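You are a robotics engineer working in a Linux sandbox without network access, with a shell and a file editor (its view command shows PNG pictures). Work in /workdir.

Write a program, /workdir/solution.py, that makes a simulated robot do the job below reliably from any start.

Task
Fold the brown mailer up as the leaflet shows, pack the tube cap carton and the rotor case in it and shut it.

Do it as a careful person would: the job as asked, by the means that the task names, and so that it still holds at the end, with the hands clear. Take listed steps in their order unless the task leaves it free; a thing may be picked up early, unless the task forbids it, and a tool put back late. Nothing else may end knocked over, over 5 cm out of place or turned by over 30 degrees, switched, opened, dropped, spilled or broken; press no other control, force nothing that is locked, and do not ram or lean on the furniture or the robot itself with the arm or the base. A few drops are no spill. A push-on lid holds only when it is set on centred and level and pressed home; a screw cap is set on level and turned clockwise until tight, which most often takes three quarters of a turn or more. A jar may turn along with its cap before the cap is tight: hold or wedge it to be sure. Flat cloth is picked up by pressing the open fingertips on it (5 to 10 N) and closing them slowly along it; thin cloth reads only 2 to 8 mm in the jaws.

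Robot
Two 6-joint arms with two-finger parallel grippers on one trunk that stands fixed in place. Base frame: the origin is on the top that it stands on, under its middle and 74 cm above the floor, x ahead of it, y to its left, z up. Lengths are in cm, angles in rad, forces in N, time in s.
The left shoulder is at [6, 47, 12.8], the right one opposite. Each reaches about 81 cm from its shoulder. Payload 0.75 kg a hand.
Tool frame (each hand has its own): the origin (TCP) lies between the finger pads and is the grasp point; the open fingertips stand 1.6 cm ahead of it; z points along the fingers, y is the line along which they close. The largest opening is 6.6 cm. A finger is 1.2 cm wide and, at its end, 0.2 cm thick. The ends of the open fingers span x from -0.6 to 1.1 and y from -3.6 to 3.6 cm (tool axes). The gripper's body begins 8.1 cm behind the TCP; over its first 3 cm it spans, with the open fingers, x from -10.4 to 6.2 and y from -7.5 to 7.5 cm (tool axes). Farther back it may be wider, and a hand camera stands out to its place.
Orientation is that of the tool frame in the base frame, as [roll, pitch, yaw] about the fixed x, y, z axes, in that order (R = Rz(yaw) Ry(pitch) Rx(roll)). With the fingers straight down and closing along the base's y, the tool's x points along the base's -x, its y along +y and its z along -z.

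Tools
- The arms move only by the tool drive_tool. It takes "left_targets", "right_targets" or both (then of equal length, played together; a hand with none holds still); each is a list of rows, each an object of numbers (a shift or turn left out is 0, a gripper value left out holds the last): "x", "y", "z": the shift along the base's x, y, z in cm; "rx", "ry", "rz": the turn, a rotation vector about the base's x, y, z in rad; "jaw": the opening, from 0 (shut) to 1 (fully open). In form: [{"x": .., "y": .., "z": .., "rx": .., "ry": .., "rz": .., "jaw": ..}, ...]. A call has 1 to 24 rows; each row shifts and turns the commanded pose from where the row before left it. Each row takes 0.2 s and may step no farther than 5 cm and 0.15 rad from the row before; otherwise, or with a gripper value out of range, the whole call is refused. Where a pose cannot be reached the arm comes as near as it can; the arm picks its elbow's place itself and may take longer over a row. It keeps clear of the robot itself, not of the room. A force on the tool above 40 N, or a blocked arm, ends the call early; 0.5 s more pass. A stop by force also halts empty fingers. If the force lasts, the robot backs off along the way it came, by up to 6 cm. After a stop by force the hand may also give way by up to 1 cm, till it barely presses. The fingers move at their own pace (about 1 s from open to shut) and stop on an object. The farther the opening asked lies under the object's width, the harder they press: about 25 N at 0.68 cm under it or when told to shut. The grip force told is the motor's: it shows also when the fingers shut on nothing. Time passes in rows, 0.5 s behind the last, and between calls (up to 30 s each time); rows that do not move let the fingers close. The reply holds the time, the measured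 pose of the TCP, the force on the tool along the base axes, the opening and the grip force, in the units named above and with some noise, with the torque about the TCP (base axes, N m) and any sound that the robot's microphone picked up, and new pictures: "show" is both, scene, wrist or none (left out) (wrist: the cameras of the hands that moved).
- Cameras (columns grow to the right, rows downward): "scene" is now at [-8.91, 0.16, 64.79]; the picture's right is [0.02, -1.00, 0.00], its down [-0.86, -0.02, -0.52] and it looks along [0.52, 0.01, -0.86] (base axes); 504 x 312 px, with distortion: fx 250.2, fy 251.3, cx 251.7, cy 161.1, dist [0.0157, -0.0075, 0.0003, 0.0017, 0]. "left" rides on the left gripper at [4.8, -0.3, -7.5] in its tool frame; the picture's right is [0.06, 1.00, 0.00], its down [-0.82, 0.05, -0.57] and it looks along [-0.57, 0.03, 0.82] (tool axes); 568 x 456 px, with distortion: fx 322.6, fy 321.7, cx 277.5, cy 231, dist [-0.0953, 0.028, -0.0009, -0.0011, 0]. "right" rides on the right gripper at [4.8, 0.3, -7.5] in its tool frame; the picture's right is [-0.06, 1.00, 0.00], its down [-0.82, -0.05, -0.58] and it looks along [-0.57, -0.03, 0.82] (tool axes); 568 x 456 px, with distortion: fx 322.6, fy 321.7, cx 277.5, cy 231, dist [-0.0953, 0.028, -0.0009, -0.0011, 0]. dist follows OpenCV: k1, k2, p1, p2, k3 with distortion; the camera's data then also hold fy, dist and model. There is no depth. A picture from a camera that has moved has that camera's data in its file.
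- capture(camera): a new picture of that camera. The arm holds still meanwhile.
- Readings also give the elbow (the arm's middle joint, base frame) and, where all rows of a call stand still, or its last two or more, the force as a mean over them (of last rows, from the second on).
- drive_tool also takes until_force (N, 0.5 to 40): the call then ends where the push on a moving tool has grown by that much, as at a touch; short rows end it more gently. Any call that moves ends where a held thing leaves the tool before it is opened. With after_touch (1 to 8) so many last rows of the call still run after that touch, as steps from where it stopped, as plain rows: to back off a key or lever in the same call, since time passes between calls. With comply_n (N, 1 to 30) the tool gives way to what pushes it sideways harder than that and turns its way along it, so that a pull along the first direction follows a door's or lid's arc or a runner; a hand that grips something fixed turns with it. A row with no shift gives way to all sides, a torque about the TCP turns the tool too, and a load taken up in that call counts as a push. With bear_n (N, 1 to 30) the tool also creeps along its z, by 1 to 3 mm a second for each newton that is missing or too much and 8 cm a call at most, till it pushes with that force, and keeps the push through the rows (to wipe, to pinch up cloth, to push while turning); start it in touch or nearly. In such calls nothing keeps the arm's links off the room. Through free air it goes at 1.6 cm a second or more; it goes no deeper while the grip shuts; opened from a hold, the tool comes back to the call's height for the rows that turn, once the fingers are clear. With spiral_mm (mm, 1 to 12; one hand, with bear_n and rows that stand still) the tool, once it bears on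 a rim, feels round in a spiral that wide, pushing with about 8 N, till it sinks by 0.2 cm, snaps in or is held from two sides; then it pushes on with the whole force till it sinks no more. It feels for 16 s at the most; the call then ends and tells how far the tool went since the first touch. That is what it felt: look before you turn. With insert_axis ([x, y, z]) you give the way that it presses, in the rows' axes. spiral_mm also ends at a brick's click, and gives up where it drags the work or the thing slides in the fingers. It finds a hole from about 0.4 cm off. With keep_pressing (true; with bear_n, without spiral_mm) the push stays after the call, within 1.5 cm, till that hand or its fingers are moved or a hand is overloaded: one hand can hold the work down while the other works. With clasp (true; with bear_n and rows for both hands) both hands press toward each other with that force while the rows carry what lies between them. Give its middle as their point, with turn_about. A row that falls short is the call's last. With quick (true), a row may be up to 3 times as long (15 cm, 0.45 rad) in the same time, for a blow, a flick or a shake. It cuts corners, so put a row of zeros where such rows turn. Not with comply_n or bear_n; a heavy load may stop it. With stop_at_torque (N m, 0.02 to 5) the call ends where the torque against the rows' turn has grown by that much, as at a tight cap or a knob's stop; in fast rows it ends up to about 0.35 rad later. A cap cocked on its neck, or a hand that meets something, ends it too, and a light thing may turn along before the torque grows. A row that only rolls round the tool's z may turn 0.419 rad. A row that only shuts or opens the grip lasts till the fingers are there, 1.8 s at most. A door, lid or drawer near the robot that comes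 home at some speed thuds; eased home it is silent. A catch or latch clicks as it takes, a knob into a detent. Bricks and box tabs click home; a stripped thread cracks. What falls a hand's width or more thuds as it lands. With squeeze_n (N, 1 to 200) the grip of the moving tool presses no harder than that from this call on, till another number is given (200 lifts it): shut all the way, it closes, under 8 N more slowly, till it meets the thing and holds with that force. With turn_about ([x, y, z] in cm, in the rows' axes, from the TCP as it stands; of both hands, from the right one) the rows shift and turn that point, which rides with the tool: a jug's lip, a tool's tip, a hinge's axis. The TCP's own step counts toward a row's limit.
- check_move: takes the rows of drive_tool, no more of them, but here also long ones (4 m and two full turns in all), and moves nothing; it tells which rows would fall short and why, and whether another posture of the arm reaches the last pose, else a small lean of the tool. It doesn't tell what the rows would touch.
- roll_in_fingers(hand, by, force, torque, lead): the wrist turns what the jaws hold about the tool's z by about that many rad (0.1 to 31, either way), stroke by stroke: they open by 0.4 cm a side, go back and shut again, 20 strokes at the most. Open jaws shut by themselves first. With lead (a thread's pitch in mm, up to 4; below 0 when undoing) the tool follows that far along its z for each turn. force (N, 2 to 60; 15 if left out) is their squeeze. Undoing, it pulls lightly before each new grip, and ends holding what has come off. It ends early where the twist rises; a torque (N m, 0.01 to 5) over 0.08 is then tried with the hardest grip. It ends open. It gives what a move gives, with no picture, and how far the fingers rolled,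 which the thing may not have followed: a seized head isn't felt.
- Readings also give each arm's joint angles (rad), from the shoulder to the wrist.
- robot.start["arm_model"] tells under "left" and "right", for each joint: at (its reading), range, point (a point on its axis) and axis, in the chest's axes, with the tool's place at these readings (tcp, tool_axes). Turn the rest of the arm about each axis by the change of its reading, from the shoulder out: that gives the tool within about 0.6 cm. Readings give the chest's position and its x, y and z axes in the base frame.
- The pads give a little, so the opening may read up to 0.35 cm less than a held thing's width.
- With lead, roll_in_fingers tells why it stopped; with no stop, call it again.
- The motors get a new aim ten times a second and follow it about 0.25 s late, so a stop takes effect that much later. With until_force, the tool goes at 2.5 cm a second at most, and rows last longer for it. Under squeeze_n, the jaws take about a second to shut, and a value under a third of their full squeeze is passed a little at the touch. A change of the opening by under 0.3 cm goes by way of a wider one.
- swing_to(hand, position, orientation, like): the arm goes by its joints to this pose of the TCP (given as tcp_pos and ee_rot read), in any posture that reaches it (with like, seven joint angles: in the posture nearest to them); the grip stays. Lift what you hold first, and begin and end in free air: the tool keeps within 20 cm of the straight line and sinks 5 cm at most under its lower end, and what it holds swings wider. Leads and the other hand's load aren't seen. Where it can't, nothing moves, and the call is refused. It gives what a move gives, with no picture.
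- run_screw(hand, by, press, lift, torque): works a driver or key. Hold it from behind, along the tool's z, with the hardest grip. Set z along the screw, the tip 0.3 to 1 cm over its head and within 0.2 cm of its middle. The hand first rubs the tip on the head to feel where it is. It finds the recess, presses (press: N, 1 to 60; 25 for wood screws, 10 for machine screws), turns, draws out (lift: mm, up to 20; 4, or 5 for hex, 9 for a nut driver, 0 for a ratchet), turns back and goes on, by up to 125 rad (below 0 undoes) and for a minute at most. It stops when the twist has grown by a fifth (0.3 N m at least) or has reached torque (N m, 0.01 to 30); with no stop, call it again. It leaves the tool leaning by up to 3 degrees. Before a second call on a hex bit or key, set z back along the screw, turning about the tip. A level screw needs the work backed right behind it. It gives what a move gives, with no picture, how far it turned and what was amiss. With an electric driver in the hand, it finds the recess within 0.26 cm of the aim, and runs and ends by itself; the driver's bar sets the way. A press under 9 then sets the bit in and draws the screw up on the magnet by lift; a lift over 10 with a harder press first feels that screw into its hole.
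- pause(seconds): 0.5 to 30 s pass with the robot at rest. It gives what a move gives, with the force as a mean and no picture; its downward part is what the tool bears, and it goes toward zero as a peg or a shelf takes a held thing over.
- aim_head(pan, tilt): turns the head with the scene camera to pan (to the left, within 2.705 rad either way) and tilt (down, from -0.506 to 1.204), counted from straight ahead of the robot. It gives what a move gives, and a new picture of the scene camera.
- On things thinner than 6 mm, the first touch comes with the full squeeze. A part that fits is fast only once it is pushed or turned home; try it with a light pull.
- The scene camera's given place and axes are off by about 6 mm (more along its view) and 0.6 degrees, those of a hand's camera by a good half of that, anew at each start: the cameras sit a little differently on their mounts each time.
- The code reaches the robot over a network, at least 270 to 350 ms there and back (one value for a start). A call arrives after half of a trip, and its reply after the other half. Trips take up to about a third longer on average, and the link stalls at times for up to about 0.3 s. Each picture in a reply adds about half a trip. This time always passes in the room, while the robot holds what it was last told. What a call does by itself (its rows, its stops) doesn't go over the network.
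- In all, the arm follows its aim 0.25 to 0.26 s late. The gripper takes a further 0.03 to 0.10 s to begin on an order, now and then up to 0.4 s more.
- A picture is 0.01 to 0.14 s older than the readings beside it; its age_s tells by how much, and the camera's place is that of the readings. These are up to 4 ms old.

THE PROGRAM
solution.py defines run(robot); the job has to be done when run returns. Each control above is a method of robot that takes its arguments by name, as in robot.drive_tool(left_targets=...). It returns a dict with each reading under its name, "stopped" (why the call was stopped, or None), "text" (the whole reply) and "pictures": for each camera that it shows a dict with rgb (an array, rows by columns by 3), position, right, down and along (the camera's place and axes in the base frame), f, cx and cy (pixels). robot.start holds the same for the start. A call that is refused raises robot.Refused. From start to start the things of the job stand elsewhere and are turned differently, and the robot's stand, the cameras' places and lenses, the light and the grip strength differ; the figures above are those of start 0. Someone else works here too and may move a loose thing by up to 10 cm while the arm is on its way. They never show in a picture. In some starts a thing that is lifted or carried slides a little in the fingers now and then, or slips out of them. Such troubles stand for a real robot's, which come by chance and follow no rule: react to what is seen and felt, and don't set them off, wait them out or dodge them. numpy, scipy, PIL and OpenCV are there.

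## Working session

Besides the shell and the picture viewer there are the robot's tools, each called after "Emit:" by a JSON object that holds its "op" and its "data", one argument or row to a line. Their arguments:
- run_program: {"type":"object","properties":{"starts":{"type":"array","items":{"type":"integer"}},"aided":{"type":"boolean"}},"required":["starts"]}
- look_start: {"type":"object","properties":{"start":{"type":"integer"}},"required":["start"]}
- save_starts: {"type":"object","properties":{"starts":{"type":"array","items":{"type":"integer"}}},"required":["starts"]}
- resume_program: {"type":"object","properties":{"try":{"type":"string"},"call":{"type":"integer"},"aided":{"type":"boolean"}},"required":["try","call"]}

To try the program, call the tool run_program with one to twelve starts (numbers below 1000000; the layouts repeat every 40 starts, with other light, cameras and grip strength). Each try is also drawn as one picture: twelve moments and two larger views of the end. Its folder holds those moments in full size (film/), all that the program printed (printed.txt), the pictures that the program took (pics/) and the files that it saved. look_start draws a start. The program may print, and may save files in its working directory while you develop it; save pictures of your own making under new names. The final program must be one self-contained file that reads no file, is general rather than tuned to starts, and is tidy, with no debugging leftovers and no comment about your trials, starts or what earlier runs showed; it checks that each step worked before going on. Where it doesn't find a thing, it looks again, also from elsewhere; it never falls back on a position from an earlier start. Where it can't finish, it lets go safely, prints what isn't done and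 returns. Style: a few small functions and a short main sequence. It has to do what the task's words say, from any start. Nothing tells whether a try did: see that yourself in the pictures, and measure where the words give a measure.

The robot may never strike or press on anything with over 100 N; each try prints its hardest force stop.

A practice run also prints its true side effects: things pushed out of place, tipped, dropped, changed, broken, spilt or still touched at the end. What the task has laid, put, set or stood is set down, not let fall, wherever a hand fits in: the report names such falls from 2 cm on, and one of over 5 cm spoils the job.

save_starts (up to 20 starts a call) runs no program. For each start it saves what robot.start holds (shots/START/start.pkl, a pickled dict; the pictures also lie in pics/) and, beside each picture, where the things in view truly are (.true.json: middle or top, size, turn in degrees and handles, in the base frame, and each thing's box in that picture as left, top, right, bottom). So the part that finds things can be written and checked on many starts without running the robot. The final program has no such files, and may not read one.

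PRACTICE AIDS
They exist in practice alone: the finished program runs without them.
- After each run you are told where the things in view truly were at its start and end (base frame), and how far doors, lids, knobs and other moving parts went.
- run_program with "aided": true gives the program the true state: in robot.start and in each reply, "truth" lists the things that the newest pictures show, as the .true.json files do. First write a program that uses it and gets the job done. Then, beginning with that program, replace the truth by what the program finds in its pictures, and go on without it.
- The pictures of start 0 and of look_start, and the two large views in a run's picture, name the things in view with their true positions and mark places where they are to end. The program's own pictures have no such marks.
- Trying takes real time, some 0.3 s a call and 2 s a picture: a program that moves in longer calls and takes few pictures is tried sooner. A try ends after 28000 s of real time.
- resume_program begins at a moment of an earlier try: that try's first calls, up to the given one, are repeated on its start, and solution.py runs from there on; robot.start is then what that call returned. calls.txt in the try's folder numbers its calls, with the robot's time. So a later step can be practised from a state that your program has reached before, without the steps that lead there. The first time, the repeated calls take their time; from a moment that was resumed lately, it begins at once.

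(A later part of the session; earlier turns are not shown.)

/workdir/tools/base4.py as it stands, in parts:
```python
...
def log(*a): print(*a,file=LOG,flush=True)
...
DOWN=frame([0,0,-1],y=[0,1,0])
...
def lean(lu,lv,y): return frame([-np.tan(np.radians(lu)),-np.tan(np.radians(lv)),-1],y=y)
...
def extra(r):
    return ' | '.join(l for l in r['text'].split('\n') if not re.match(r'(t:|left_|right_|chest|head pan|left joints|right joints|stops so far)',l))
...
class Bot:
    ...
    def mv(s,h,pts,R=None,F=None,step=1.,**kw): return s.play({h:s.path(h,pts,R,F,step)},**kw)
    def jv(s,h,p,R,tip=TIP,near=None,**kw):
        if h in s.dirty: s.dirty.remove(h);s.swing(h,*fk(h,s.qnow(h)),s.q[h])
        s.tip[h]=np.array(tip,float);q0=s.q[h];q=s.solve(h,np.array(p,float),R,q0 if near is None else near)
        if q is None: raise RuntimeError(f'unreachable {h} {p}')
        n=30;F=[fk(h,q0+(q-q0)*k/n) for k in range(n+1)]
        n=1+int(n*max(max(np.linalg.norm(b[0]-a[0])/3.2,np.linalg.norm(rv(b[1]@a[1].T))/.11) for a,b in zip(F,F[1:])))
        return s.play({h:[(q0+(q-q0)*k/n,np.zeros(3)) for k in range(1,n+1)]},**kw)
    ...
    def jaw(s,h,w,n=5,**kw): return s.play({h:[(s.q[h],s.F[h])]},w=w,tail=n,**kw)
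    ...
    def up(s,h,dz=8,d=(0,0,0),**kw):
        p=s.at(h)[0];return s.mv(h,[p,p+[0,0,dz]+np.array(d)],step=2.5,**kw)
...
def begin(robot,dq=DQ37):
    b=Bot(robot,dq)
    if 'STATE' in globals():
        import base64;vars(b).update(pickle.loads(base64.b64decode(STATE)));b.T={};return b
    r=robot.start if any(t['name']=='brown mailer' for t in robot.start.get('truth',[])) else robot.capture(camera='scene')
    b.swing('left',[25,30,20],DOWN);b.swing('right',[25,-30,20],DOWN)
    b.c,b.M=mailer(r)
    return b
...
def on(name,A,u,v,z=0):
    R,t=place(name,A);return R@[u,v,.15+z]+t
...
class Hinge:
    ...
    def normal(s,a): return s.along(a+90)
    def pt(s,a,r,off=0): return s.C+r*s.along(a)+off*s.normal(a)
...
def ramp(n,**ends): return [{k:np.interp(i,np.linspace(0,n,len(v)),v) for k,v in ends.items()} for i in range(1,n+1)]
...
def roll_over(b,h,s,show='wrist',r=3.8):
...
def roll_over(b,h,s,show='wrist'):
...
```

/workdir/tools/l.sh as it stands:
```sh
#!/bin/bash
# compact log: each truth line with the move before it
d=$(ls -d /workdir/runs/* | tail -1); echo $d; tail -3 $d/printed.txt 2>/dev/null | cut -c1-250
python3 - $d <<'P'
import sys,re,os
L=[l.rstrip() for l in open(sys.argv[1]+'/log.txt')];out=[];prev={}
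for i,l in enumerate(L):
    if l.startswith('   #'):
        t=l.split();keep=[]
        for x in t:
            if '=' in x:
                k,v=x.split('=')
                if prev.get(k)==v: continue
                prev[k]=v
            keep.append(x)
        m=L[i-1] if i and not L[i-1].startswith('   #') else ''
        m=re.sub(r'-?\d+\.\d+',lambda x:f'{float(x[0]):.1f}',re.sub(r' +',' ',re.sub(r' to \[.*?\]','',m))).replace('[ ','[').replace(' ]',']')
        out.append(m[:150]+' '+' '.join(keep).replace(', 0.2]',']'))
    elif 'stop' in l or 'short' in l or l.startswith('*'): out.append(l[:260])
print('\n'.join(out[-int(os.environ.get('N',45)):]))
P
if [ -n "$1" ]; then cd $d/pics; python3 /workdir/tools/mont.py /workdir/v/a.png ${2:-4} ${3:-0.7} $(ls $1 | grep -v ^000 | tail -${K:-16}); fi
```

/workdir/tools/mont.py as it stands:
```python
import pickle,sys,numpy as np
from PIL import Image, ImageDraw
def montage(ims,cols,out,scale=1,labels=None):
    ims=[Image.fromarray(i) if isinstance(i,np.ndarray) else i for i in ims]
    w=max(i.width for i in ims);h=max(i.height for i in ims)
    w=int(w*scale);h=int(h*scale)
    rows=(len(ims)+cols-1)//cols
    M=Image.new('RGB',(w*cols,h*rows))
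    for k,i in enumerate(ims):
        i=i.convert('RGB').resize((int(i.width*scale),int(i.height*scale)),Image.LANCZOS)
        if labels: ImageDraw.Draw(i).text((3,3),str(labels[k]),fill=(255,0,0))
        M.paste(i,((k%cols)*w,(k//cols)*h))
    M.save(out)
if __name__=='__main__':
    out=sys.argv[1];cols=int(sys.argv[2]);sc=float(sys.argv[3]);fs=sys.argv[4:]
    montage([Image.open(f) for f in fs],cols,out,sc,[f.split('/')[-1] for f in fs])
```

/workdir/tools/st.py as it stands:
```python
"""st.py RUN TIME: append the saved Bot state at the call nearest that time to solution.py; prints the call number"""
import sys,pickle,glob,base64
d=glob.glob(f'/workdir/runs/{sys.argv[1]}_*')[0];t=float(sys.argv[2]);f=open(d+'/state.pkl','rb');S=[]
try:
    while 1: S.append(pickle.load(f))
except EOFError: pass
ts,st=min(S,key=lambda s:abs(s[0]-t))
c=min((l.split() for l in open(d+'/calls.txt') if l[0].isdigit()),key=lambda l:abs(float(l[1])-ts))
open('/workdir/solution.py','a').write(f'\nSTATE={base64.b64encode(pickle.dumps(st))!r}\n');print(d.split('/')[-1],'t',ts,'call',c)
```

View /workdir/v/a.png

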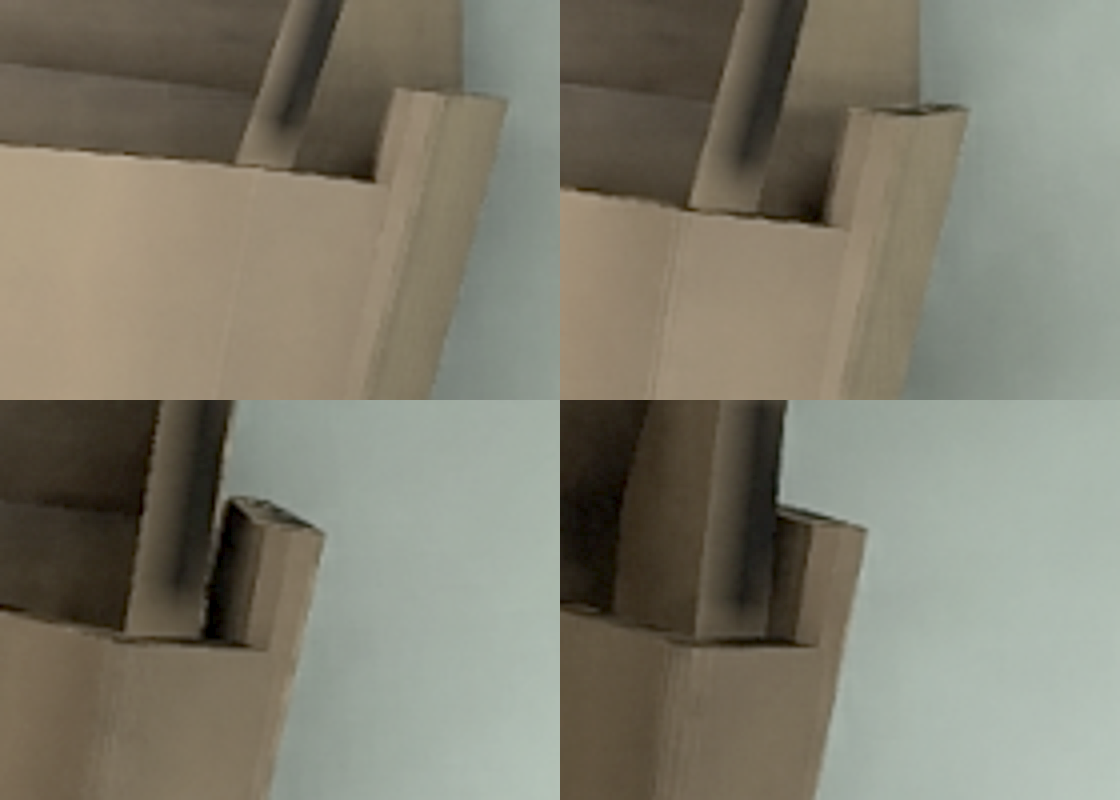

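```bash
cd /workdir
cat >> tools/base4.py <<'E'
def brace(b,h,s,d=4.0,ln=12,F=12,show=None):
    k='L' if s>0 else 'R';r=5.6-(d-2.2)*.624;R=lean(0,ln*s,s*U)
    def pose(A):
        f,g=on('fear'+k,A,5.16+r,s*(8+d)),on('bear'+k,A,-5.16-r,s*(8+d))
        return (f+g)/2,f[0]-g[0]-.2
    p,w=pose(b.A);b.jv(h,p+5*Z,R,w=w);b.mv(h,p+.8*Z,step=2,tail=0);b.mv(h,p,F=-4*Z,step=.3,show=show)
    As=ramp(8,front=(b.A['front'],92),back=(b.A['back'],92));P=[pose({**b.A,**A}) for A in As]
    b.mv(h,[x[0] for x in P],F=[-f*Z for f in np.linspace(5,F,8)],w=[w]+[x[1] for x in P],show=show);b.A.update(front=90,back=90)
E
cat tools/base4.py - > solution.py <<'E'
def run(robot):
    b=begin(robot);h='left';s=1;k='L'
    b.up('right',9,d=[0,-3,0]);b.A.update(front=68,back=72,fearR=77,bearR=75,lid=-26,flap=-20)
    brace(b,'right',-1,show='both')
    roll_over(b,h,1,[(46,43,21,4,28,2),(80,65,26,4,28,1),(91,80,28,4,25,0),(91,85,55,4,20,0),(91,85,72,4,10,0),(91,85,88,4,0,0)])
    b.mv(h,[0,8,2.1],lean(0,0,V),w=[b.w[h],0],F=-3*Z,tail=3,show='wrist');log('*',extra(b.last)[:200])
    b.jaw(h,3,show='wrist');b.up(h,8,show='wrist')
    b.jv('left',[3,28,18],DOWN);b.up('right',12,d=[0,-3,0]);b.jv('right',[3,-28,18],DOWN,show='scene')
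E
python3 tools/st.py 040 432;python3 tools/dry.py shots/37/start.pkl
```

```text
040_start37 t 432.5 call ['169', '432.5', 's', 'drive_tool']
4 brace:413 r [ 0.2 -9.  10.7] {hand: 0.6}
6 brace:413 r [ 0.2 -9.   6.5] {hand: -0.3}
7 brace:413 r [ 0.2 -9.   5.7] {hand: -0.2, f:fearR: -0.1, f:bearR: -0.1}
10 brace:415 r [-0.  -9.   4.5] {hand: -0.2, f:fearR: -0.1, f:bearR: -0.1}
13 roll_over:404 l [ 0.  16.1 11.3] {hand: 0.0}
17 roll_over:407 l [-0.   7.5  5.7] {f:innerL: 0.0}
19 roll_over:407 l [-0.   6.1  3.9] {f:fearL: -0.1, f:bearL: -0.1, f:outerL: -0.0, f:innerL: -0.0, B:wingL: 0.5}
22 roll_over:407 l [-0.   6.7  2.4] {f:fearL: -0.1, f:bearL: -0.1, f:outerL: -0.1, f:innerL: -0.1, B:wingL: 0.1}
24 roll_over:407 l [-0.   7.2  2.2] {f:fearL: -0.1, f:bearL: -0.1, f:outerL: 0.0, f:innerL: -0.0, B:wingL: 0.2}
26 roll_over:407 l [-0.   7.7  2.1] {f:fearL: -0.1, f:bearL: -0.1, f:outerL: 0.0, f:topL: 0.1, f:innerL: -0.0, B:wingL: 0.5}
28 run:421 l [-0.   8.   2.1] {f:fearL: -0.1, f:bearL: -0.1, f:outerL: -0.1, f:topL: -0.1, f:innerL: -0.1, B:wingL: 0.7}
30 run:422 l [-0.   8.   2.1] {f:fearL: 0.3, f:bearL: 0.1, B:wingL: 0.7}
32 run:422 l [-0.   8.  10.1] {hand: 0.2, f:fearL: 0.3, f:bearL: 0.1, B:wingL: 0.7}
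37 run:423 r [ -0.  -12.   16.5] {f:fearR: -0.1, f:bearR: -0.1}
```

Emit:
{"op": "resume_program", "data": {
  "try": "040_start37",
  "call": 169,
  "aided": true
}}

```text
start 37: the program ran to its end; ended at 477 s after 18 calls; force stops 0; side effects: none; picture: runs/046_start37/film.png
truly, at the start (base frame, cm): brown mailer middle [22.7, 2.4, 0.2], turned 95.0 degrees; tube cap carton middle [18.8, 30.3, 0.9], turned 23.0 degrees; brown mailer inside top [22.3, 2.3, 0.3], turned 95.0 degrees; rotor case middle [18.2, -29.6, 0.9], turned 30.0 degrees; brown mailer left wall top middle [24.0, -12.2, 0.2], turned to -0.0 degrees (shut 90.0, open 0.0); brown mailer left outer wall middle [23.7, -8.9, 0.2], turned to -0.0 degrees (shut 90.0, open 0.0); brown mailer left inner wall middle [24.3, -15.3, 0.2], turned to -0.0 degrees (shut 90.0, open 0.0); brown mailer left front ear middle [31.6, -7.1, 0.2], turned to -0.0 degrees (shut 90.0, open 0.0); brown mailer left back ear middle [15.7, -8.6, 0.2], turned to 0.0 degrees (shut 90.0, open 0.0); brown mailer front wall middle [30.7, 3.1, 0.2], turned to 0.0 degrees (shut 90.0, open 0.0); brown mailer right front ear middle [29.7, 13.3, 0.2], turned to -0.0 degrees (shut 90.0, open 0.0); brown mailer back wall middle [14.6, 1.6, 0.2], turned to -0.0 degrees (shut 90.0, open 0.0); brown mailer right outer wall middle [21.7, 13.6, 0.2], turned to -0.0 degrees (shut 90.0, open 0.0); brown mailer right wall top middle [21.4, 16.9, 0.2], turned to -0.0 degrees (shut 90.0, open 0.0); brown mailer right inner wall middle [21.1, 20.1, 0.2], turned to -0.0 degrees (shut 90.0, open 0.0); brown mailer left lid wing middle [7.6, -8.4, 0.2], turned to 0.0 degrees (shut 90.0, open 0.0)
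truly, at the end (base frame, cm): brown mailer middle [24.7, -1.9, 0.2], turned 85.0 degrees; tube cap carton middle [18.8, 30.3, 0.9], turned 23.0 degrees; brown mailer inside top [24.3, -1.9, 0.3], turned 85.0 degrees; rotor case middle [18.2, -29.6, 0.9], turned 30.0 degrees; brown mailer left inner wall middle [23.0, -19.4, 1.2], turned to 20.1 degrees (shut 90.0, open 0.0); brown mailer left wall top middle [23.3, -16.4, 0.2], turned to 0.7 degrees (shut 90.0, open 0.0); brown mailer left lid wing middle [14.6, -10.3, 10.0], turned to 1.1 degrees (shut 90.0, open 0.0); brown mailer right inner wall middle [26.1, 12.0, 5.3], turned to 2.9 degrees (shut 90.0, open 0.0); brown mailer left front ear middle [27.8, -10.7, 3.5], turned to 77.2 degrees (shut 90.0, open 0.0); brown mailer left outer wall middle [23.7, -13.2, 0.2], turned to 0.0 degrees (shut 90.0, open 0.0); brown mailer left back ear middle [20.4, -10.0, 3.3], turned to 79.3 degrees (shut 90.0, open 0.0); brown mailer right wall top middle [26.1, 12.0, 2.1], turned to 73.5 degrees (shut 90.0, open 0.0); brown mailer right lid wing middle [16.6, 8.2, 10.1], turned to 8.4 degrees (shut 90.0, open 0.0); brown mailer right outer wall middle [25.8, 9.2, 0.9], turned to 15.3 degrees (shut 90.0, open 0.0); brown mailer right front ear middle [29.4, 6.2, 3.5], turned to 77.1 degrees (shut 90.0, open 0.0); brown mailer right back ear middle [22.0, 7.2, 3.3], turned to 69.7 degrees (shut 90.0, open 0.0)
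truly, parts that move: brown mailer left wall top turns from 90 (shut) to 0 (open) degrees: -0 at the start, -0 to 0.7 on the way, 0.7 at the end; brown mailer left outer wall turns from 90 (shut) to 0 (open) degrees: -0 at the start, -0 to 0.6 on the way, 0 at the end; brown mailer left inner wall turns from 90 (shut) to 0 (open) degrees: -0 at the start, -0 to 20.1 on the way, 20.1 at the end; brown mailer left front ear turns from 90 (shut) to 0 (open) degrees: -0 at the start, -0 to 124.8 on the way, 77.2 at the end; brown mailer left back ear turns from 90 (shut) to 0 (open) degrees: 0 at the start, 0 to 137.2 on the way, 79.3 at the end; brown mailer front wall turns from 90 (shut) to 0 (open) degrees: 0 at the start, 0 to 92.8 on the way, 72.6 at the end; brown mailer right front ear turns from 90 (shut) to 0 (open) degrees: -0 at the start, -0 to 87.8 on the way, 77.1 at the end; brown mailer back wall turns from 90 (shut) to 0 (open) degrees: -0 at the start, -0 to 92.8 on the way, 78.9 at the end
```

```bash
cd /workdir; tools/l.sh '*t.png' 4 0.55
```

```text
/workdir/runs/046_start37
440 r err [-0.2 -0.2 0.1] push [0.8 1.4 -5.8] F 9 w 5.9 #10 [24.8, 1.5] y86 t0 front=69 bearR=75 fearR=77 innerR=20 bearL=75 fearL=77 innerL=19 outerL=44 topL=46
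443 r err [-0.2 -0.2 -0.] push [1.3 2.5 -12.9] F 20 w 2.0 #11 [24.8, 1.5] y86 t0 back=93 front=92 fearR=76 fearL=87 wingL=8 topL=45
451 l err [0.4 0.6 0.7] push [1.6 -16.3 -20.8] F 29 w 6.1 #12 [25.1, 1.3] y84 t0 bearR=77 fearR=79 bearL=88 fearL=88 outerL=42 topL=114
453 l err [0.9 0.7 0.] push [-3.4 -8.3 -10.4] F 13 w 5.3 #13 [25.0, -1.8] y83 t0 front=93 bearR=120 fearR=121 bearL=87 fearL=87 innerL=5 outerL=15 topL=133
456 l err [0.4 -0.2 0.4] push [0. -2. -4.4] F 8 w 3.8 #14 [24.8, -2.9] y84 t0 back=92 front=92 bearR=136 fearR=125 bearL=68 fearL=77 innerL=10 topL=126
458 l err [0.4 -0.5 0.8] push [-0.7 -0.2 -6.8] F 7 w 2.7 #15 [24.8, -2.9] y84 t0 back=91 fearR=124 bearL=62 innerL=8 topL=124
460 l err [0.5 -1.0 1.2] push [-0. 0.4 -9.6] F 12 w 1.7 #16 [24.8, -2.9] y84 t0 front=93 bearR=137 bearL=58 innerL=2 topL=126
463 l err [0.5 -0.5 1.9] push [-0.5 -1.4 -26.9] F 20 w 1.1 #17 [24.8, -2.9] y85 t0 bearL=59 innerL=-13 topL=129
*
465 l err [0.2 -0.1 0.8] push [-1. 0.5 -14.4] F 3 w 2.9 #18 [24.8, -2.9] y85 t0 back=90 bearL=69 innerL=6 topL=101
467 l err [0.1 0.0 0.1] push [-0.6 -0. -0.6] F 4 w 2.9 #19 [24.8, -2.9] y85 t0 back=88 front=90 bearR=136 fearR=122 bearL=70 fearL=78 innerL=3 topL=74
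477 r err [0.2 0.1 -0.1] push [-0.1 0.2 4.7] F 5 w 2.0 #20 [24.7, -1.9] y85 t0 bearR=79 fearR=77 fearL=77
```

```bash
cd /workdir/runs/046_start37/pics; ls | grep png | tr '\n' ' '; grep -v '#' ../log.txt | head -9 | cut -c1-140; python3 /workdir/tools/mont.py /workdir/v/a.png 3 0.9 $(ls *.png | grep -v ^000 | sed -n '3,9p')
```

```text
221_left.png 225_right.png 225_scene.png 226_right.png 226_scene.png 229_left.png 230_left.png 231_left.png 232_left.png 233_left.png 234_left.png 235_left.png 236_left.png 240_scene.png 435 r to [ -0.46 -14.16   9.39] err [ 0.19 -0.07 -0.07] push [-0.4  1.5 -1.1] F 4 w 6.59 
437 r to [ 0.18 -8.97 10.68] err [ 0.13  0.01 -0.03] push [-1.  -0.3  1. ] F 7 w 5.89 
438 r to [ 0.18 -8.97  6.48] err [-0.08 -0.07  0.1 ] push [-0.1  0.2 -2.5] F 3 w 5.89 
440 r to [ 0.18 -8.97  5.68] err [-0.25 -0.18  0.05] push [ 0.8  1.4 -5.8] F 9 w 5.86 
443 r to [-0.02 -8.97  4.49] err [-0.18 -0.22 -0.  ] push [  1.3   2.5 -12.9] F 20 w 2.02 
446 l to [ 0.   16.13 11.34] err [0.03 0.04 0.  ] push [ 0.1 -0.8 -1. ] F 5 w 6.59 
448 l to [ 0.   15.33  7.34] err [-0.05 -0.11  0.05] push [0.5 1.  1.4] F 3 w 6.59 
451 l to [-0.    7.52  5.72] err [0.39 0.64 0.73] push [  1.6 -16.3 -20.8] F 29 w 6.11 
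453 l to [-0.    6.07  3.9 ] err [0.91 0.73 0.  ] push [ -3.4  -8.3 -10.4] F 13 w 5.31 
```

View /workdir/v/a.png

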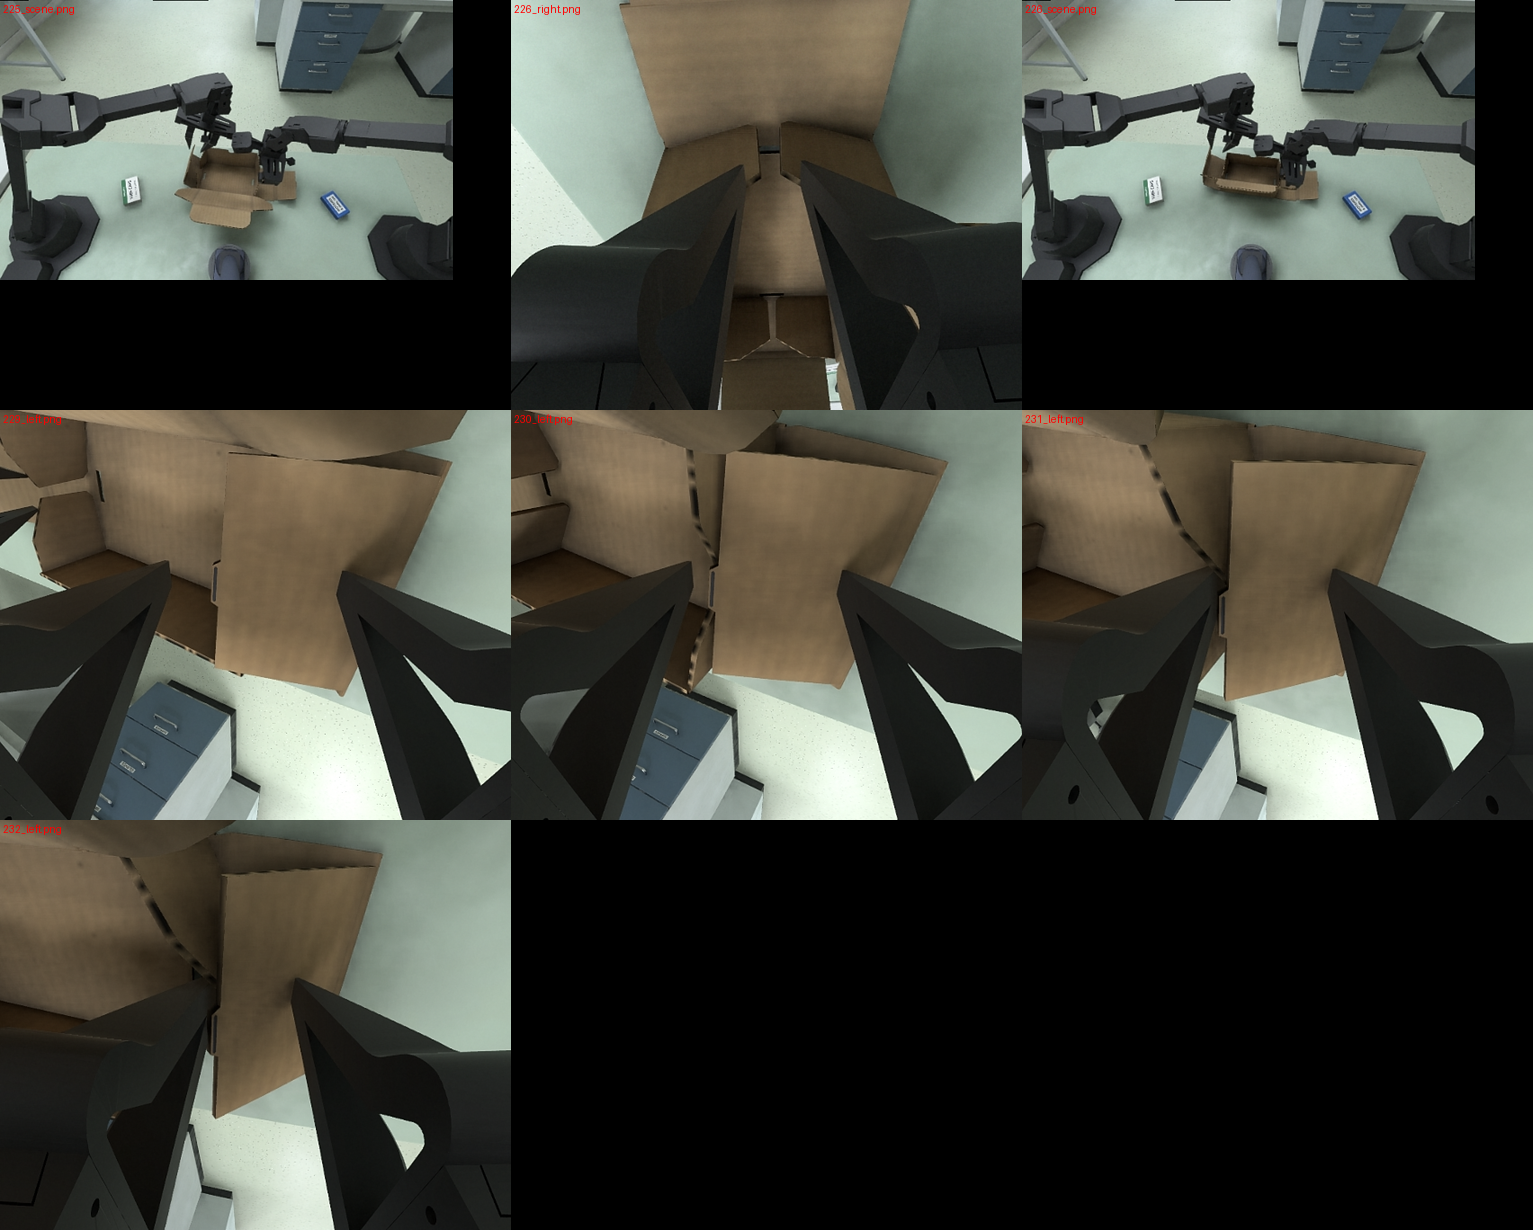

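```bash
cd /workdir
sed -i 's/def brace(b,h,s,d=4.0,ln=12,F=12,show=None):/def brace(b,h,s,d=4.0,ln=12,F=12,show=None,fr=92,bk=92):/; s/front=(b.A\[.front.\],92),back=(b.A\[.back.\],92)/front=(b.A["front"],fr),back=(b.A["back"],bk)/' tools/base4.py
cat tools/base4.py - > solution.py <<'E'
def run(robot):
    b=begin(robot);h='left';s=1;k='L'
    b.up('left',3,d=[0,8,0]);b.up('right',9,d=[0,-3,0]);b.A.update(front=68,back=72,fearR=77,bearR=75,lid=-26,flap=-20)
    brace(b,'right',-1,show='wrist',fr=90,bk=84,F=9)
    roll_over(b,h,1,[(46,43,21,4,28,2),(63,55,24,4,28,2),(80,65,26,4,28,1),(91,80,28,4,25,0),(91,85,55,4,20,0),(91,85,72,4,10,0),(91,85,88,4,0,0)])
    b.mv(h,[0,8,2.1],lean(0,0,V),w=[b.w[h],0],F=-3*Z,tail=3,show='wrist');log('*',extra(b.last)[:200])
    b.jaw(h,3,show='wrist');b.up(h,8,show='wrist')
    b.jv('left',[3,28,18],DOWN);b.up('right',12,d=[0,-3,0]);b.jv('right',[3,-28,18],DOWN,show='scene')
E
python3 tools/st.py 040 432
```

```text
040_start37 t 432.5 call ['169', '432.5', 's', 'drive_tool']
```

Emit:
{"op": "resume_program", "data": {
  "try": "040_start37",
  "call": 169,
  "aided": true
}}

```text
start 37: the program ran to its end; ended at 482 s after 20 calls; force stops 0; side effects: none; picture: runs/047_start37/film.png
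truly, at the start (base frame, cm): brown mailer middle [22.7, 2.4, 0.2], turned 95.0 degrees; tube cap carton middle [18.8, 30.3, 0.9], turned 23.0 degrees; brown mailer inside top [22.3, 2.3, 0.3], turned 95.0 degrees; rotor case middle [18.2, -29.6, 0.9], turned 30.0 degrees; brown mailer left wall top middle [24.0, -12.2, 0.2], turned to -0.0 degrees (shut 90.0, open 0.0); brown mailer left outer wall middle [23.7, -8.9, 0.2], turned to -0.0 degrees (shut 90.0, open 0.0); brown mailer left inner wall middle [24.3, -15.3, 0.2], turned to -0.0 degrees (shut 90.0, open 0.0); brown mailer left front ear middle [31.6, -7.1, 0.2], turned to -0.0 degrees (shut 90.0, open 0.0); brown mailer left back ear middle [15.7, -8.6, 0.2], turned to 0.0 degrees (shut 90.0, open 0.0); brown mailer front wall middle [30.7, 3.1, 0.2], turned to 0.0 degrees (shut 90.0, open 0.0); brown mailer right front ear middle [29.7, 13.3, 0.2], turned to -0.0 degrees (shut 90.0, open 0.0); brown mailer back wall middle [14.6, 1.6, 0.2], turned to -0.0 degrees (shut 90.0, open 0.0); brown mailer right outer wall middle [21.7, 13.6, 0.2], turned to -0.0 degrees (shut 90.0, open 0.0); brown mailer right wall top middle [21.4, 16.9, 0.2], turned to -0.0 degrees (shut 90.0, open 0.0); brown mailer right inner wall middle [21.1, 20.1, 0.2], turned to -0.0 degrees (shut 90.0, open 0.0); brown mailer left lid wing middle [7.6, -8.4, 0.2], turned to 0.0 degrees (shut 90.0, open 0.0)
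truly, at the end (base frame, cm): brown mailer middle [24.5, -1.9, 0.2], turned 84.0 degrees; tube cap carton middle [18.8, 30.3, 0.9], turned 23.0 degrees; brown mailer inside top [24.1, -1.9, 0.3], turned 84.0 degrees; rotor case middle [18.2, -29.6, 0.9], turned 30.0 degrees; brown mailer left inner wall middle [22.5, -19.4, 1.3], turned to 20.1 degrees (shut 90.0, open 0.0); brown mailer left wall top middle [22.9, -16.4, 0.2], turned to 0.6 degrees (shut 90.0, open 0.0); brown mailer left lid wing middle [14.4, -10.2, 10.0], turned to 1.1 degrees (shut 90.0, open 0.0); brown mailer left front ear middle [27.4, -10.8, 3.5], turned to 77.3 degrees (shut 90.0, open 0.0); brown mailer right inner wall middle [26.1, 11.8, 4.9], turned to 18.8 degrees (shut 90.0, open 0.0); brown mailer left outer wall middle [23.2, -13.2, 0.2], turned to 0.6 degrees (shut 90.0, open 0.0); brown mailer left back ear middle [20.1, -10.0, 3.3], turned to 75.7 degrees (shut 90.0, open 0.0); brown mailer right wall top middle [26.1, 12.1, 1.7], turned to 67.1 degrees (shut 90.0, open 0.0); brown mailer right lid wing middle [16.7, 8.3, 10.2], turned to 7.5 degrees (shut 90.0, open 0.0); brown mailer right outer wall middle [25.8, 9.2, 0.8], turned to 12.0 degrees (shut 90.0, open 0.0); brown mailer right back ear middle [21.8, 7.6, 3.3], turned to 58.8 degrees (shut 90.0, open 0.0); brown mailer right front ear middle [29.3, 6.1, 3.5], turned to 77.1 degrees (shut 90.0, open 0.0)
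truly, parts that move: brown mailer left wall top turns from 90 (shut) to 0 (open) degrees: -0 at the start, -0 to 0.7 on the way, 0.6 at the end; brown mailer left outer wall turns from 90 (shut) to 0 (open) degrees: -0 at the start, -0 to 0.9 on the way, 0.6 at the end; brown mailer left inner wall turns from 90 (shut) to 0 (open) degrees: -0 at the start, -0 to 20.1 on the way, 20.1 at the end; brown mailer left front ear turns from 90 (shut) to 0 (open) degrees: -0 at the start, -0 to 129.8 on the way, 77.3 at the end; brown mailer left back ear turns from 90 (shut) to 0 (open) degrees: 0 at the start, 0 to 129.1 on the way, 75.7 at the end; brown mailer front wall turns from 90 (shut) to 0 (open) degrees: 0 at the start, 0 to 91.8 on the way, 72.6 at the end; brown mailer right front ear turns from 90 (shut) to 0 (open) degrees: -0 at the start, -0 to 90.8 on the way, 77.1 at the end; brown mailer back wall turns from 90 (shut) to 0 (open) degrees: -0 at the start, -0 to 93.2 on the way, 79.9 at the end
```

```bash
cd /workdir; tools/l.sh '*left.png' 4 0.55
```

```text
/workdir/runs/047_start37
442 r err [-0.3 -0.1 -0.0] push [0.9 0.4 -4.2] F 9 w 5.9 #10 [24.8, 1.5] y86 t0 back=72 front=70 bearR=75 fearR=78 innerR=20 lid=-26 fearL=77 innerL=19 topL=46
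445 r err [0.1 -0.2 -0.0] push [0.6 2. -10.2] F 17 w 2.8 #11 [24.8, 1.5] y86 t0 back=88 front=87 bearR=74 fearR=75 wingL=8 topL=45
452 l err [0.0 0.1 0.1] push [-0.2 -2.3 -1.8] F 5 w 6.6 #12 [24.8, 1.5] y86 t0 bearR=72 fearR=74 bearL=80 innerL=22 outerL=26 topL=55
455 l err [0.4 0.3 0.7] push [0.8 -11.3 -16.2] F 27 w 6.1 #13 [25.0, 1.1] y85 t0 bearR=77 fearR=79 bearL=89 fearL=91 innerL=8 outerL=36 topL=111
458 l err [0.7 0.4 -0.0] push [-2.5 -5.1 -5.6] F 10 w 5.3 #14 [24.8, -1.9] y83 t0 back=92 front=92 bearR=123 fearR=126 bearL=80 fearL=80 innerL=26 outerL=7 topL=114
460 l err [0.6 -0.0 0.6] push [-0.4 -4.2 -10.1] F 9 w 3.9 #15 [24.6, -2.2] y83 t0 back=93 front=91 bearR=128 fearR=130 bearL=79 fearL=79 innerL=28 topL=116
463 l err [0.6 -0.8 1.1] push [-0.2 -0.6 -9.2] F 9 w 2.7 #16 [24.6, -2.2] y83 t0 bearL=77 fearL=77 innerL=27 topL=115
466 l err [0.5 -0.9 1.3] push [-0.5 0.5 -10.4] F 12 w 1.9 #17 [24.6, -2.2] y83 t0 bearL=68 innerL=24 topL=114
468 l err [0.4 -0.8 1.6] push [-0.2 -0. -20.1] F 15 w 1.6 #18 [24.5, -2.1] y83 t0 fearR=129 bearL=61 innerL=23 topL=110
*
470 l err [0.1 -0.0 0.8] push [-0.6 -0.2 -15.4] F 3 w 3.0 #19 [24.5, -2.1] y83 t0 bearL=59 innerL=25 wingL=6 topL=100
472 l err [0.1 0.1 0.1] push [-0.6 -0.3 -2.5] F 4 w 3.0 #20 [24.5, -2.1] y83 t0 bearR=129 fearR=130 bearL=56 innerL=19 wingL=8
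482 r err [0.1 0.1 -0.2] push [-1.1 -0.8 3.] F 5 w 2.9 #21 [24.5, -1.9] y84 t0 bearR=76 fearR=77 bearL=59 outerL=12 topL=67
```

```bash
cd /workdir
cat >> tools/base4.py <<'E'
def brace_pose(s,A,d=4.0):
    k='L' if s>0 else 'R';r=5.6-(d-2.2)*.624
    f,g=on('fear'+k,A,5.16+r,s*(8+d)),on('bear'+k,A,-5.16-r,s*(8+d))
    return (f+g)/2,f[0]-g[0]-.2
def brace(b,h,s,ln=15,show=None):
    p,w=brace_pose(s,b.A);b.jv(h,p+5*Z,lean(0,ln*s,s*U),w=w);b.mv(h,p+.8*Z,step=2,tail=0);b.mv(h,p,F=-4*Z,step=.3,show=show)
def upright(b,h,s,F=10,fr=92,bk=90,show=None):
    As=ramp(8,front=(b.A['front'],fr),back=(b.A['back'],bk));P=[brace_pose(s,{**b.A,**A}) for A in As]
    b.mv(h,[x[0] for x in P],F=[-f*Z for f in np.linspace(5,F,8)],w=[b.w[h]]+[x[1] for x in P],show=show);b.A.update(front=90,back=90)
def roll_over(b,h,s,W,show='wrist',u=0,first=True):
    k='L' if s>0 else 'R'
    def pose(o,t,i,r,ln,g):
        A={'outer'+k:o,'top'+k:t,'inner'+k:i};R=lean(0,ln*s,V);y=R[:,1]*s
        p=on('inner'+k,A,u,s*(14.92+r),-.15);b.A.update(A);O=Hinge([0,8.33*s,.15],s*V)
        w=min(6.6,(O.pt(o,0,-.15)-p)@O.normal(o)/(y@O.normal(o))+g) if o>60 else 6.6
        return p+y*w/2,R,w
    if first: p,R,w=pose(*W[0]);b.jv(h,p+s*2*V+4*Z,R,w=w);b.mv(h,p+s*1.2*V)
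    for seg in zip(W,W[1:]):
        S=np.linspace(*seg,7)[1:];P=[pose(*x) for x in S]
        b.mv(h,[x[0] for x in P],[x[1] for x in P],w=[x[2] for x in P],step=2,show=show)
E
cat tools/base4.py - > solution.py <<'E'
def run(robot):
    b=begin(robot);h='left';s=1;k='L'
    b.up('left',3,d=[0,8,0]);b.up('right',9,d=[0,-3,0]);b.A.update(front=68,back=72,fearR=77,bearR=75,lid=-26,flap=-20)
    brace(b,'right',-1,show='wrist')
    W=[(46,43,21,4,28,2),(80,65,26,4,28,1),(88,66,26,4,28,0),(91,80,30,4,25,0),(91,85,55,4,20,0),(91,85,72,4,10,0),(91,85,88,4,0,0)]
    roll_over(b,h,1,W[:3]);upright(b,'right',-1,show='both');roll_over(b,h,1,W[2:],first=False)
    b.mv(h,[0,8,2.1],lean(0,0,V),w=[b.w[h],0],F=-3*Z,tail=3,show='wrist');log('*',extra(b.last)[:200])
    b.jaw(h,3,show='wrist');b.up(h,8,show='wrist')
    b.jv('left',[3,28,18],DOWN);b.up('right',12,d=[0,-3,0]);b.jv('right',[3,-28,18],DOWN,show='scene')
E
python3 tools/st.py 040 432
```

```text
040_start37 t 432.5 call ['169', '432.5', 's', 'drive_tool']
```

Emit:
{"op": "resume_program", "data": {
  "try": "040_start37",
  "call": 169,
  "aided": true
}}

```text
start 37: the program ran to its end; ended at 486 s after 23 calls; force stops 0; side effects: none; picture: runs/048_start37/film.png
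truly, at the start (base frame, cm): brown mailer middle [22.7, 2.4, 0.2], turned 95.0 degrees; tube cap carton middle [18.8, 30.3, 0.9], turned 23.0 degrees; brown mailer inside top [22.3, 2.3, 0.3], turned 95.0 degrees; rotor case middle [18.2, -29.6, 0.9], turned 30.0 degrees; brown mailer left wall top middle [24.0, -12.2, 0.2], turned to -0.0 degrees (shut 90.0, open 0.0); brown mailer left outer wall middle [23.7, -8.9, 0.2], turned to -0.0 degrees (shut 90.0, open 0.0); brown mailer left inner wall middle [24.3, -15.3, 0.2], turned to -0.0 degrees (shut 90.0, open 0.0); brown mailer left front ear middle [31.6, -7.1, 0.2], turned to -0.0 degrees (shut 90.0, open 0.0); brown mailer left back ear middle [15.7, -8.6, 0.2], turned to 0.0 degrees (shut 90.0, open 0.0); brown mailer front wall middle [30.7, 3.1, 0.2], turned to 0.0 degrees (shut 90.0, open 0.0); brown mailer right front ear middle [29.7, 13.3, 0.2], turned to -0.0 degrees (shut 90.0, open 0.0); brown mailer back wall middle [14.6, 1.6, 0.2], turned to -0.0 degrees (shut 90.0, open 0.0); brown mailer right outer wall middle [21.7, 13.6, 0.2], turned to -0.0 degrees (shut 90.0, open 0.0); brown mailer right wall top middle [21.4, 16.9, 0.2], turned to -0.0 degrees (shut 90.0, open 0.0); brown mailer right inner wall middle [21.1, 20.1, 0.2], turned to -0.0 degrees (shut 90.0, open 0.0); brown mailer left lid wing middle [7.6, -8.4, 0.2], turned to 0.0 degrees (shut 90.0, open 0.0)
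truly, at the end (base frame, cm): brown mailer middle [24.9, 1.7, 0.2], turned 86.0 degrees; tube cap carton middle [18.8, 30.3, 0.9], turned 23.0 degrees; brown mailer inside top [24.5, 1.7, 0.3], turned 86.0 degrees; rotor case middle [18.2, -29.6, 0.9], turned 30.0 degrees; brown mailer right wall top middle [25.7, 13.7, 5.1], turned to 46.1 degrees (shut 90.0, open 0.0); brown mailer left inner wall middle [23.6, -15.8, 1.3], turned to 20.1 degrees (shut 90.0, open 0.0); brown mailer right inner wall middle [25.5, 11.0, 6.6], turned to 59.5 degrees (shut 90.0, open 0.0); brown mailer right lid wing middle [16.7, 11.6, 10.2], turned to 7.7 degrees (shut 90.0, open 0.0); brown mailer left wall top middle [23.8, -12.9, 0.2], turned to 0.6 degrees (shut 90.0, open 0.0); brown mailer left lid wing middle [15.1, -7.0, 10.1], turned to 1.1 degrees (shut 90.0, open 0.0); brown mailer right outer wall middle [25.6, 11.9, 2.5], turned to 50.9 degrees (shut 90.0, open 0.0); brown mailer left front ear middle [28.1, -7.2, 3.5], turned to 72.6 degrees (shut 90.0, open 0.0); brown mailer right back ear middle [22.0, 10.4, 3.3], turned to 78.3 degrees (shut 90.0, open 0.0); brown mailer left outer wall middle [24.0, -9.6, 0.2], turned to 0.7 degrees (shut 90.0, open 0.0); brown mailer left back ear middle [20.7, -6.8, 3.3], turned to 69.8 degrees (shut 90.0, open 0.0); brown mailer lid middle [15.8, 2.4, 10.0], turned to -25.5 degrees (shut 90.0, open 0.0)
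truly, parts that move: brown mailer left wall top turns from 90 (shut) to 0 (open) degrees: -0 at the start, -0 to 0.7 on the way, 0.6 at the end; brown mailer left outer wall turns from 90 (shut) to 0 (open) degrees: -0 at the start, -0 to 5.4 on the way, 0.7 at the end; brown mailer left inner wall turns from 90 (shut) to 0 (open) degrees: -0 at the start, -0 to 20.1 on the way, 20.1 at the end; brown mailer left front ear turns from 90 (shut) to 0 (open) degrees: -0 at the start, -0 to 79.7 on the way, 72.6 at the end; brown mailer left back ear turns from 90 (shut) to 0 (open) degrees: 0 at the start, 0 to 77.3 on the way, 69.8 at the end; brown mailer front wall turns from 90 (shut) to 0 (open) degrees: 0 at the start, 0 to 91.3 on the way, 72.7 at the end; brown mailer right front ear turns from 90 (shut) to 0 (open) degrees: -0 at the start, -0 to 90.9 on the way, 89.5 at the end; brown mailer back wall turns from 90 (shut) to 0 (open) degrees: -0 at the start, -0 to 92.3 on the way, 79.9 at the end
```

```bash
cd /workdir; tools/l.sh '*left.png' 4 0.55
```

```text
/workdir/runs/048_start37
442 r err [-0.3 -0.1 -0.0] push [0.8 0.6 -4.1] F 9 w 5.9 #10 [24.8, 1.5] y86 t0 back=72 front=70 bearR=75 fearR=79 innerR=20 lid=-26 fearL=77 innerL=19 topL=46
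450 l err [0.1 0.0 0.0] push [-0.2 -1. -0.7] F 5 w 6.0 #11 [24.8, 1.5] y86 t0 fearR=80 bearL=85 fearL=84 innerL=26 wingL=8 outerL=78 topL=67
452 l err [0.2 0.1 0.1] push [-0.2 -2.9 -3.2] F 7 w 5.3 #12 [24.8, 1.5] y86 t0 back=71 bearL=91 fearL=91 innerL=27 outerL=88 topL=64
455 r err [-0.0 -0.2 -0.1] push [1.1 2.6 -10.6] F 19 w 2.1 #13 [24.8, 1.5] y86 t0 back=92 bearR=74 fearR=76 bearL=89 fearL=89 outerL=89 topL=63
458 l err [0.3 0.1 0.2] push [-0. -3.2 -6.4] F 11 w 5.2 #14 [24.9, 1.5] y86 t0 front=91 bearR=75 fearR=77 bearL=90 fearL=90 innerL=42 outerL=90 topL=67
460 l to [-0.    6.68  2.44] err [0.48 0.09 0.46] push [0. 0. 0.] F 2 w 4.1 stopped in row 7 (left hand): the held thing left the tool; the commanded pose is now the measured one
460 l err [0.5 0.1 0.5] push [0. 0. 0.] F 2 w 4.1 stopped in row 7 (left hand): the held thing left the tool; the commanded pose is now the measured o #15 [24.9, 1.4] y85 t0 back=91 fearR=78 innerL=65 topL=69
462 r err [-0.0 -0.1 0.0] push [0.5 0.8 -11.] F 21 w 2.1 #16 [24.9, 1.4] y85 t0 bearR=77 fearR=79 bearL=89 outerL=89 topL=75
465 l err [0.2 0.2 0.0] push [-1.2 -0.9 -1.3] F 4 w 2.5 #17 [24.9, 1.4] y85 t0 fearR=80 innerL=82 topL=77
467 l err [0.1 -0. 0.1] push [-0.6 1.6 -2.4] F 5 w 1.7 #18 [24.9, 1.4] y86 t0 innerL=91 topL=78
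469 l err [0.1 0.0 0.0] push [-0.8 1.1 -4.8] F 9 w 0.9 #19 [24.8, 1.4] y86 t0 back=92 fearR=79 innerL=112 outerL=90 topL=68
*
472 l err [-0.1 0.3 -0.2] push [-0.9 1.5 -4.7] F 3 w 3.1 #20 [24.8, 1.4] y86 t0 innerL=100 outerL=89 topL=69
474 l err [-0.0 0.0 -0.1] push [-0.5 0.6 -0.8] F 3 w 3.0 #21 [24.9, 1.6, 0.9] y86 t5 outerR=5 innerL=74 outerL=86 topL=62
486 r err [0.0 0.0 -0.0] push [-0.5 -0.5 -0.3] F 5 w 2.2 #22 [24.9, 1.7] y86 t0 bearR=70 fearR=73 bearL=78 innerL=60 outerL=51 topL=46
```

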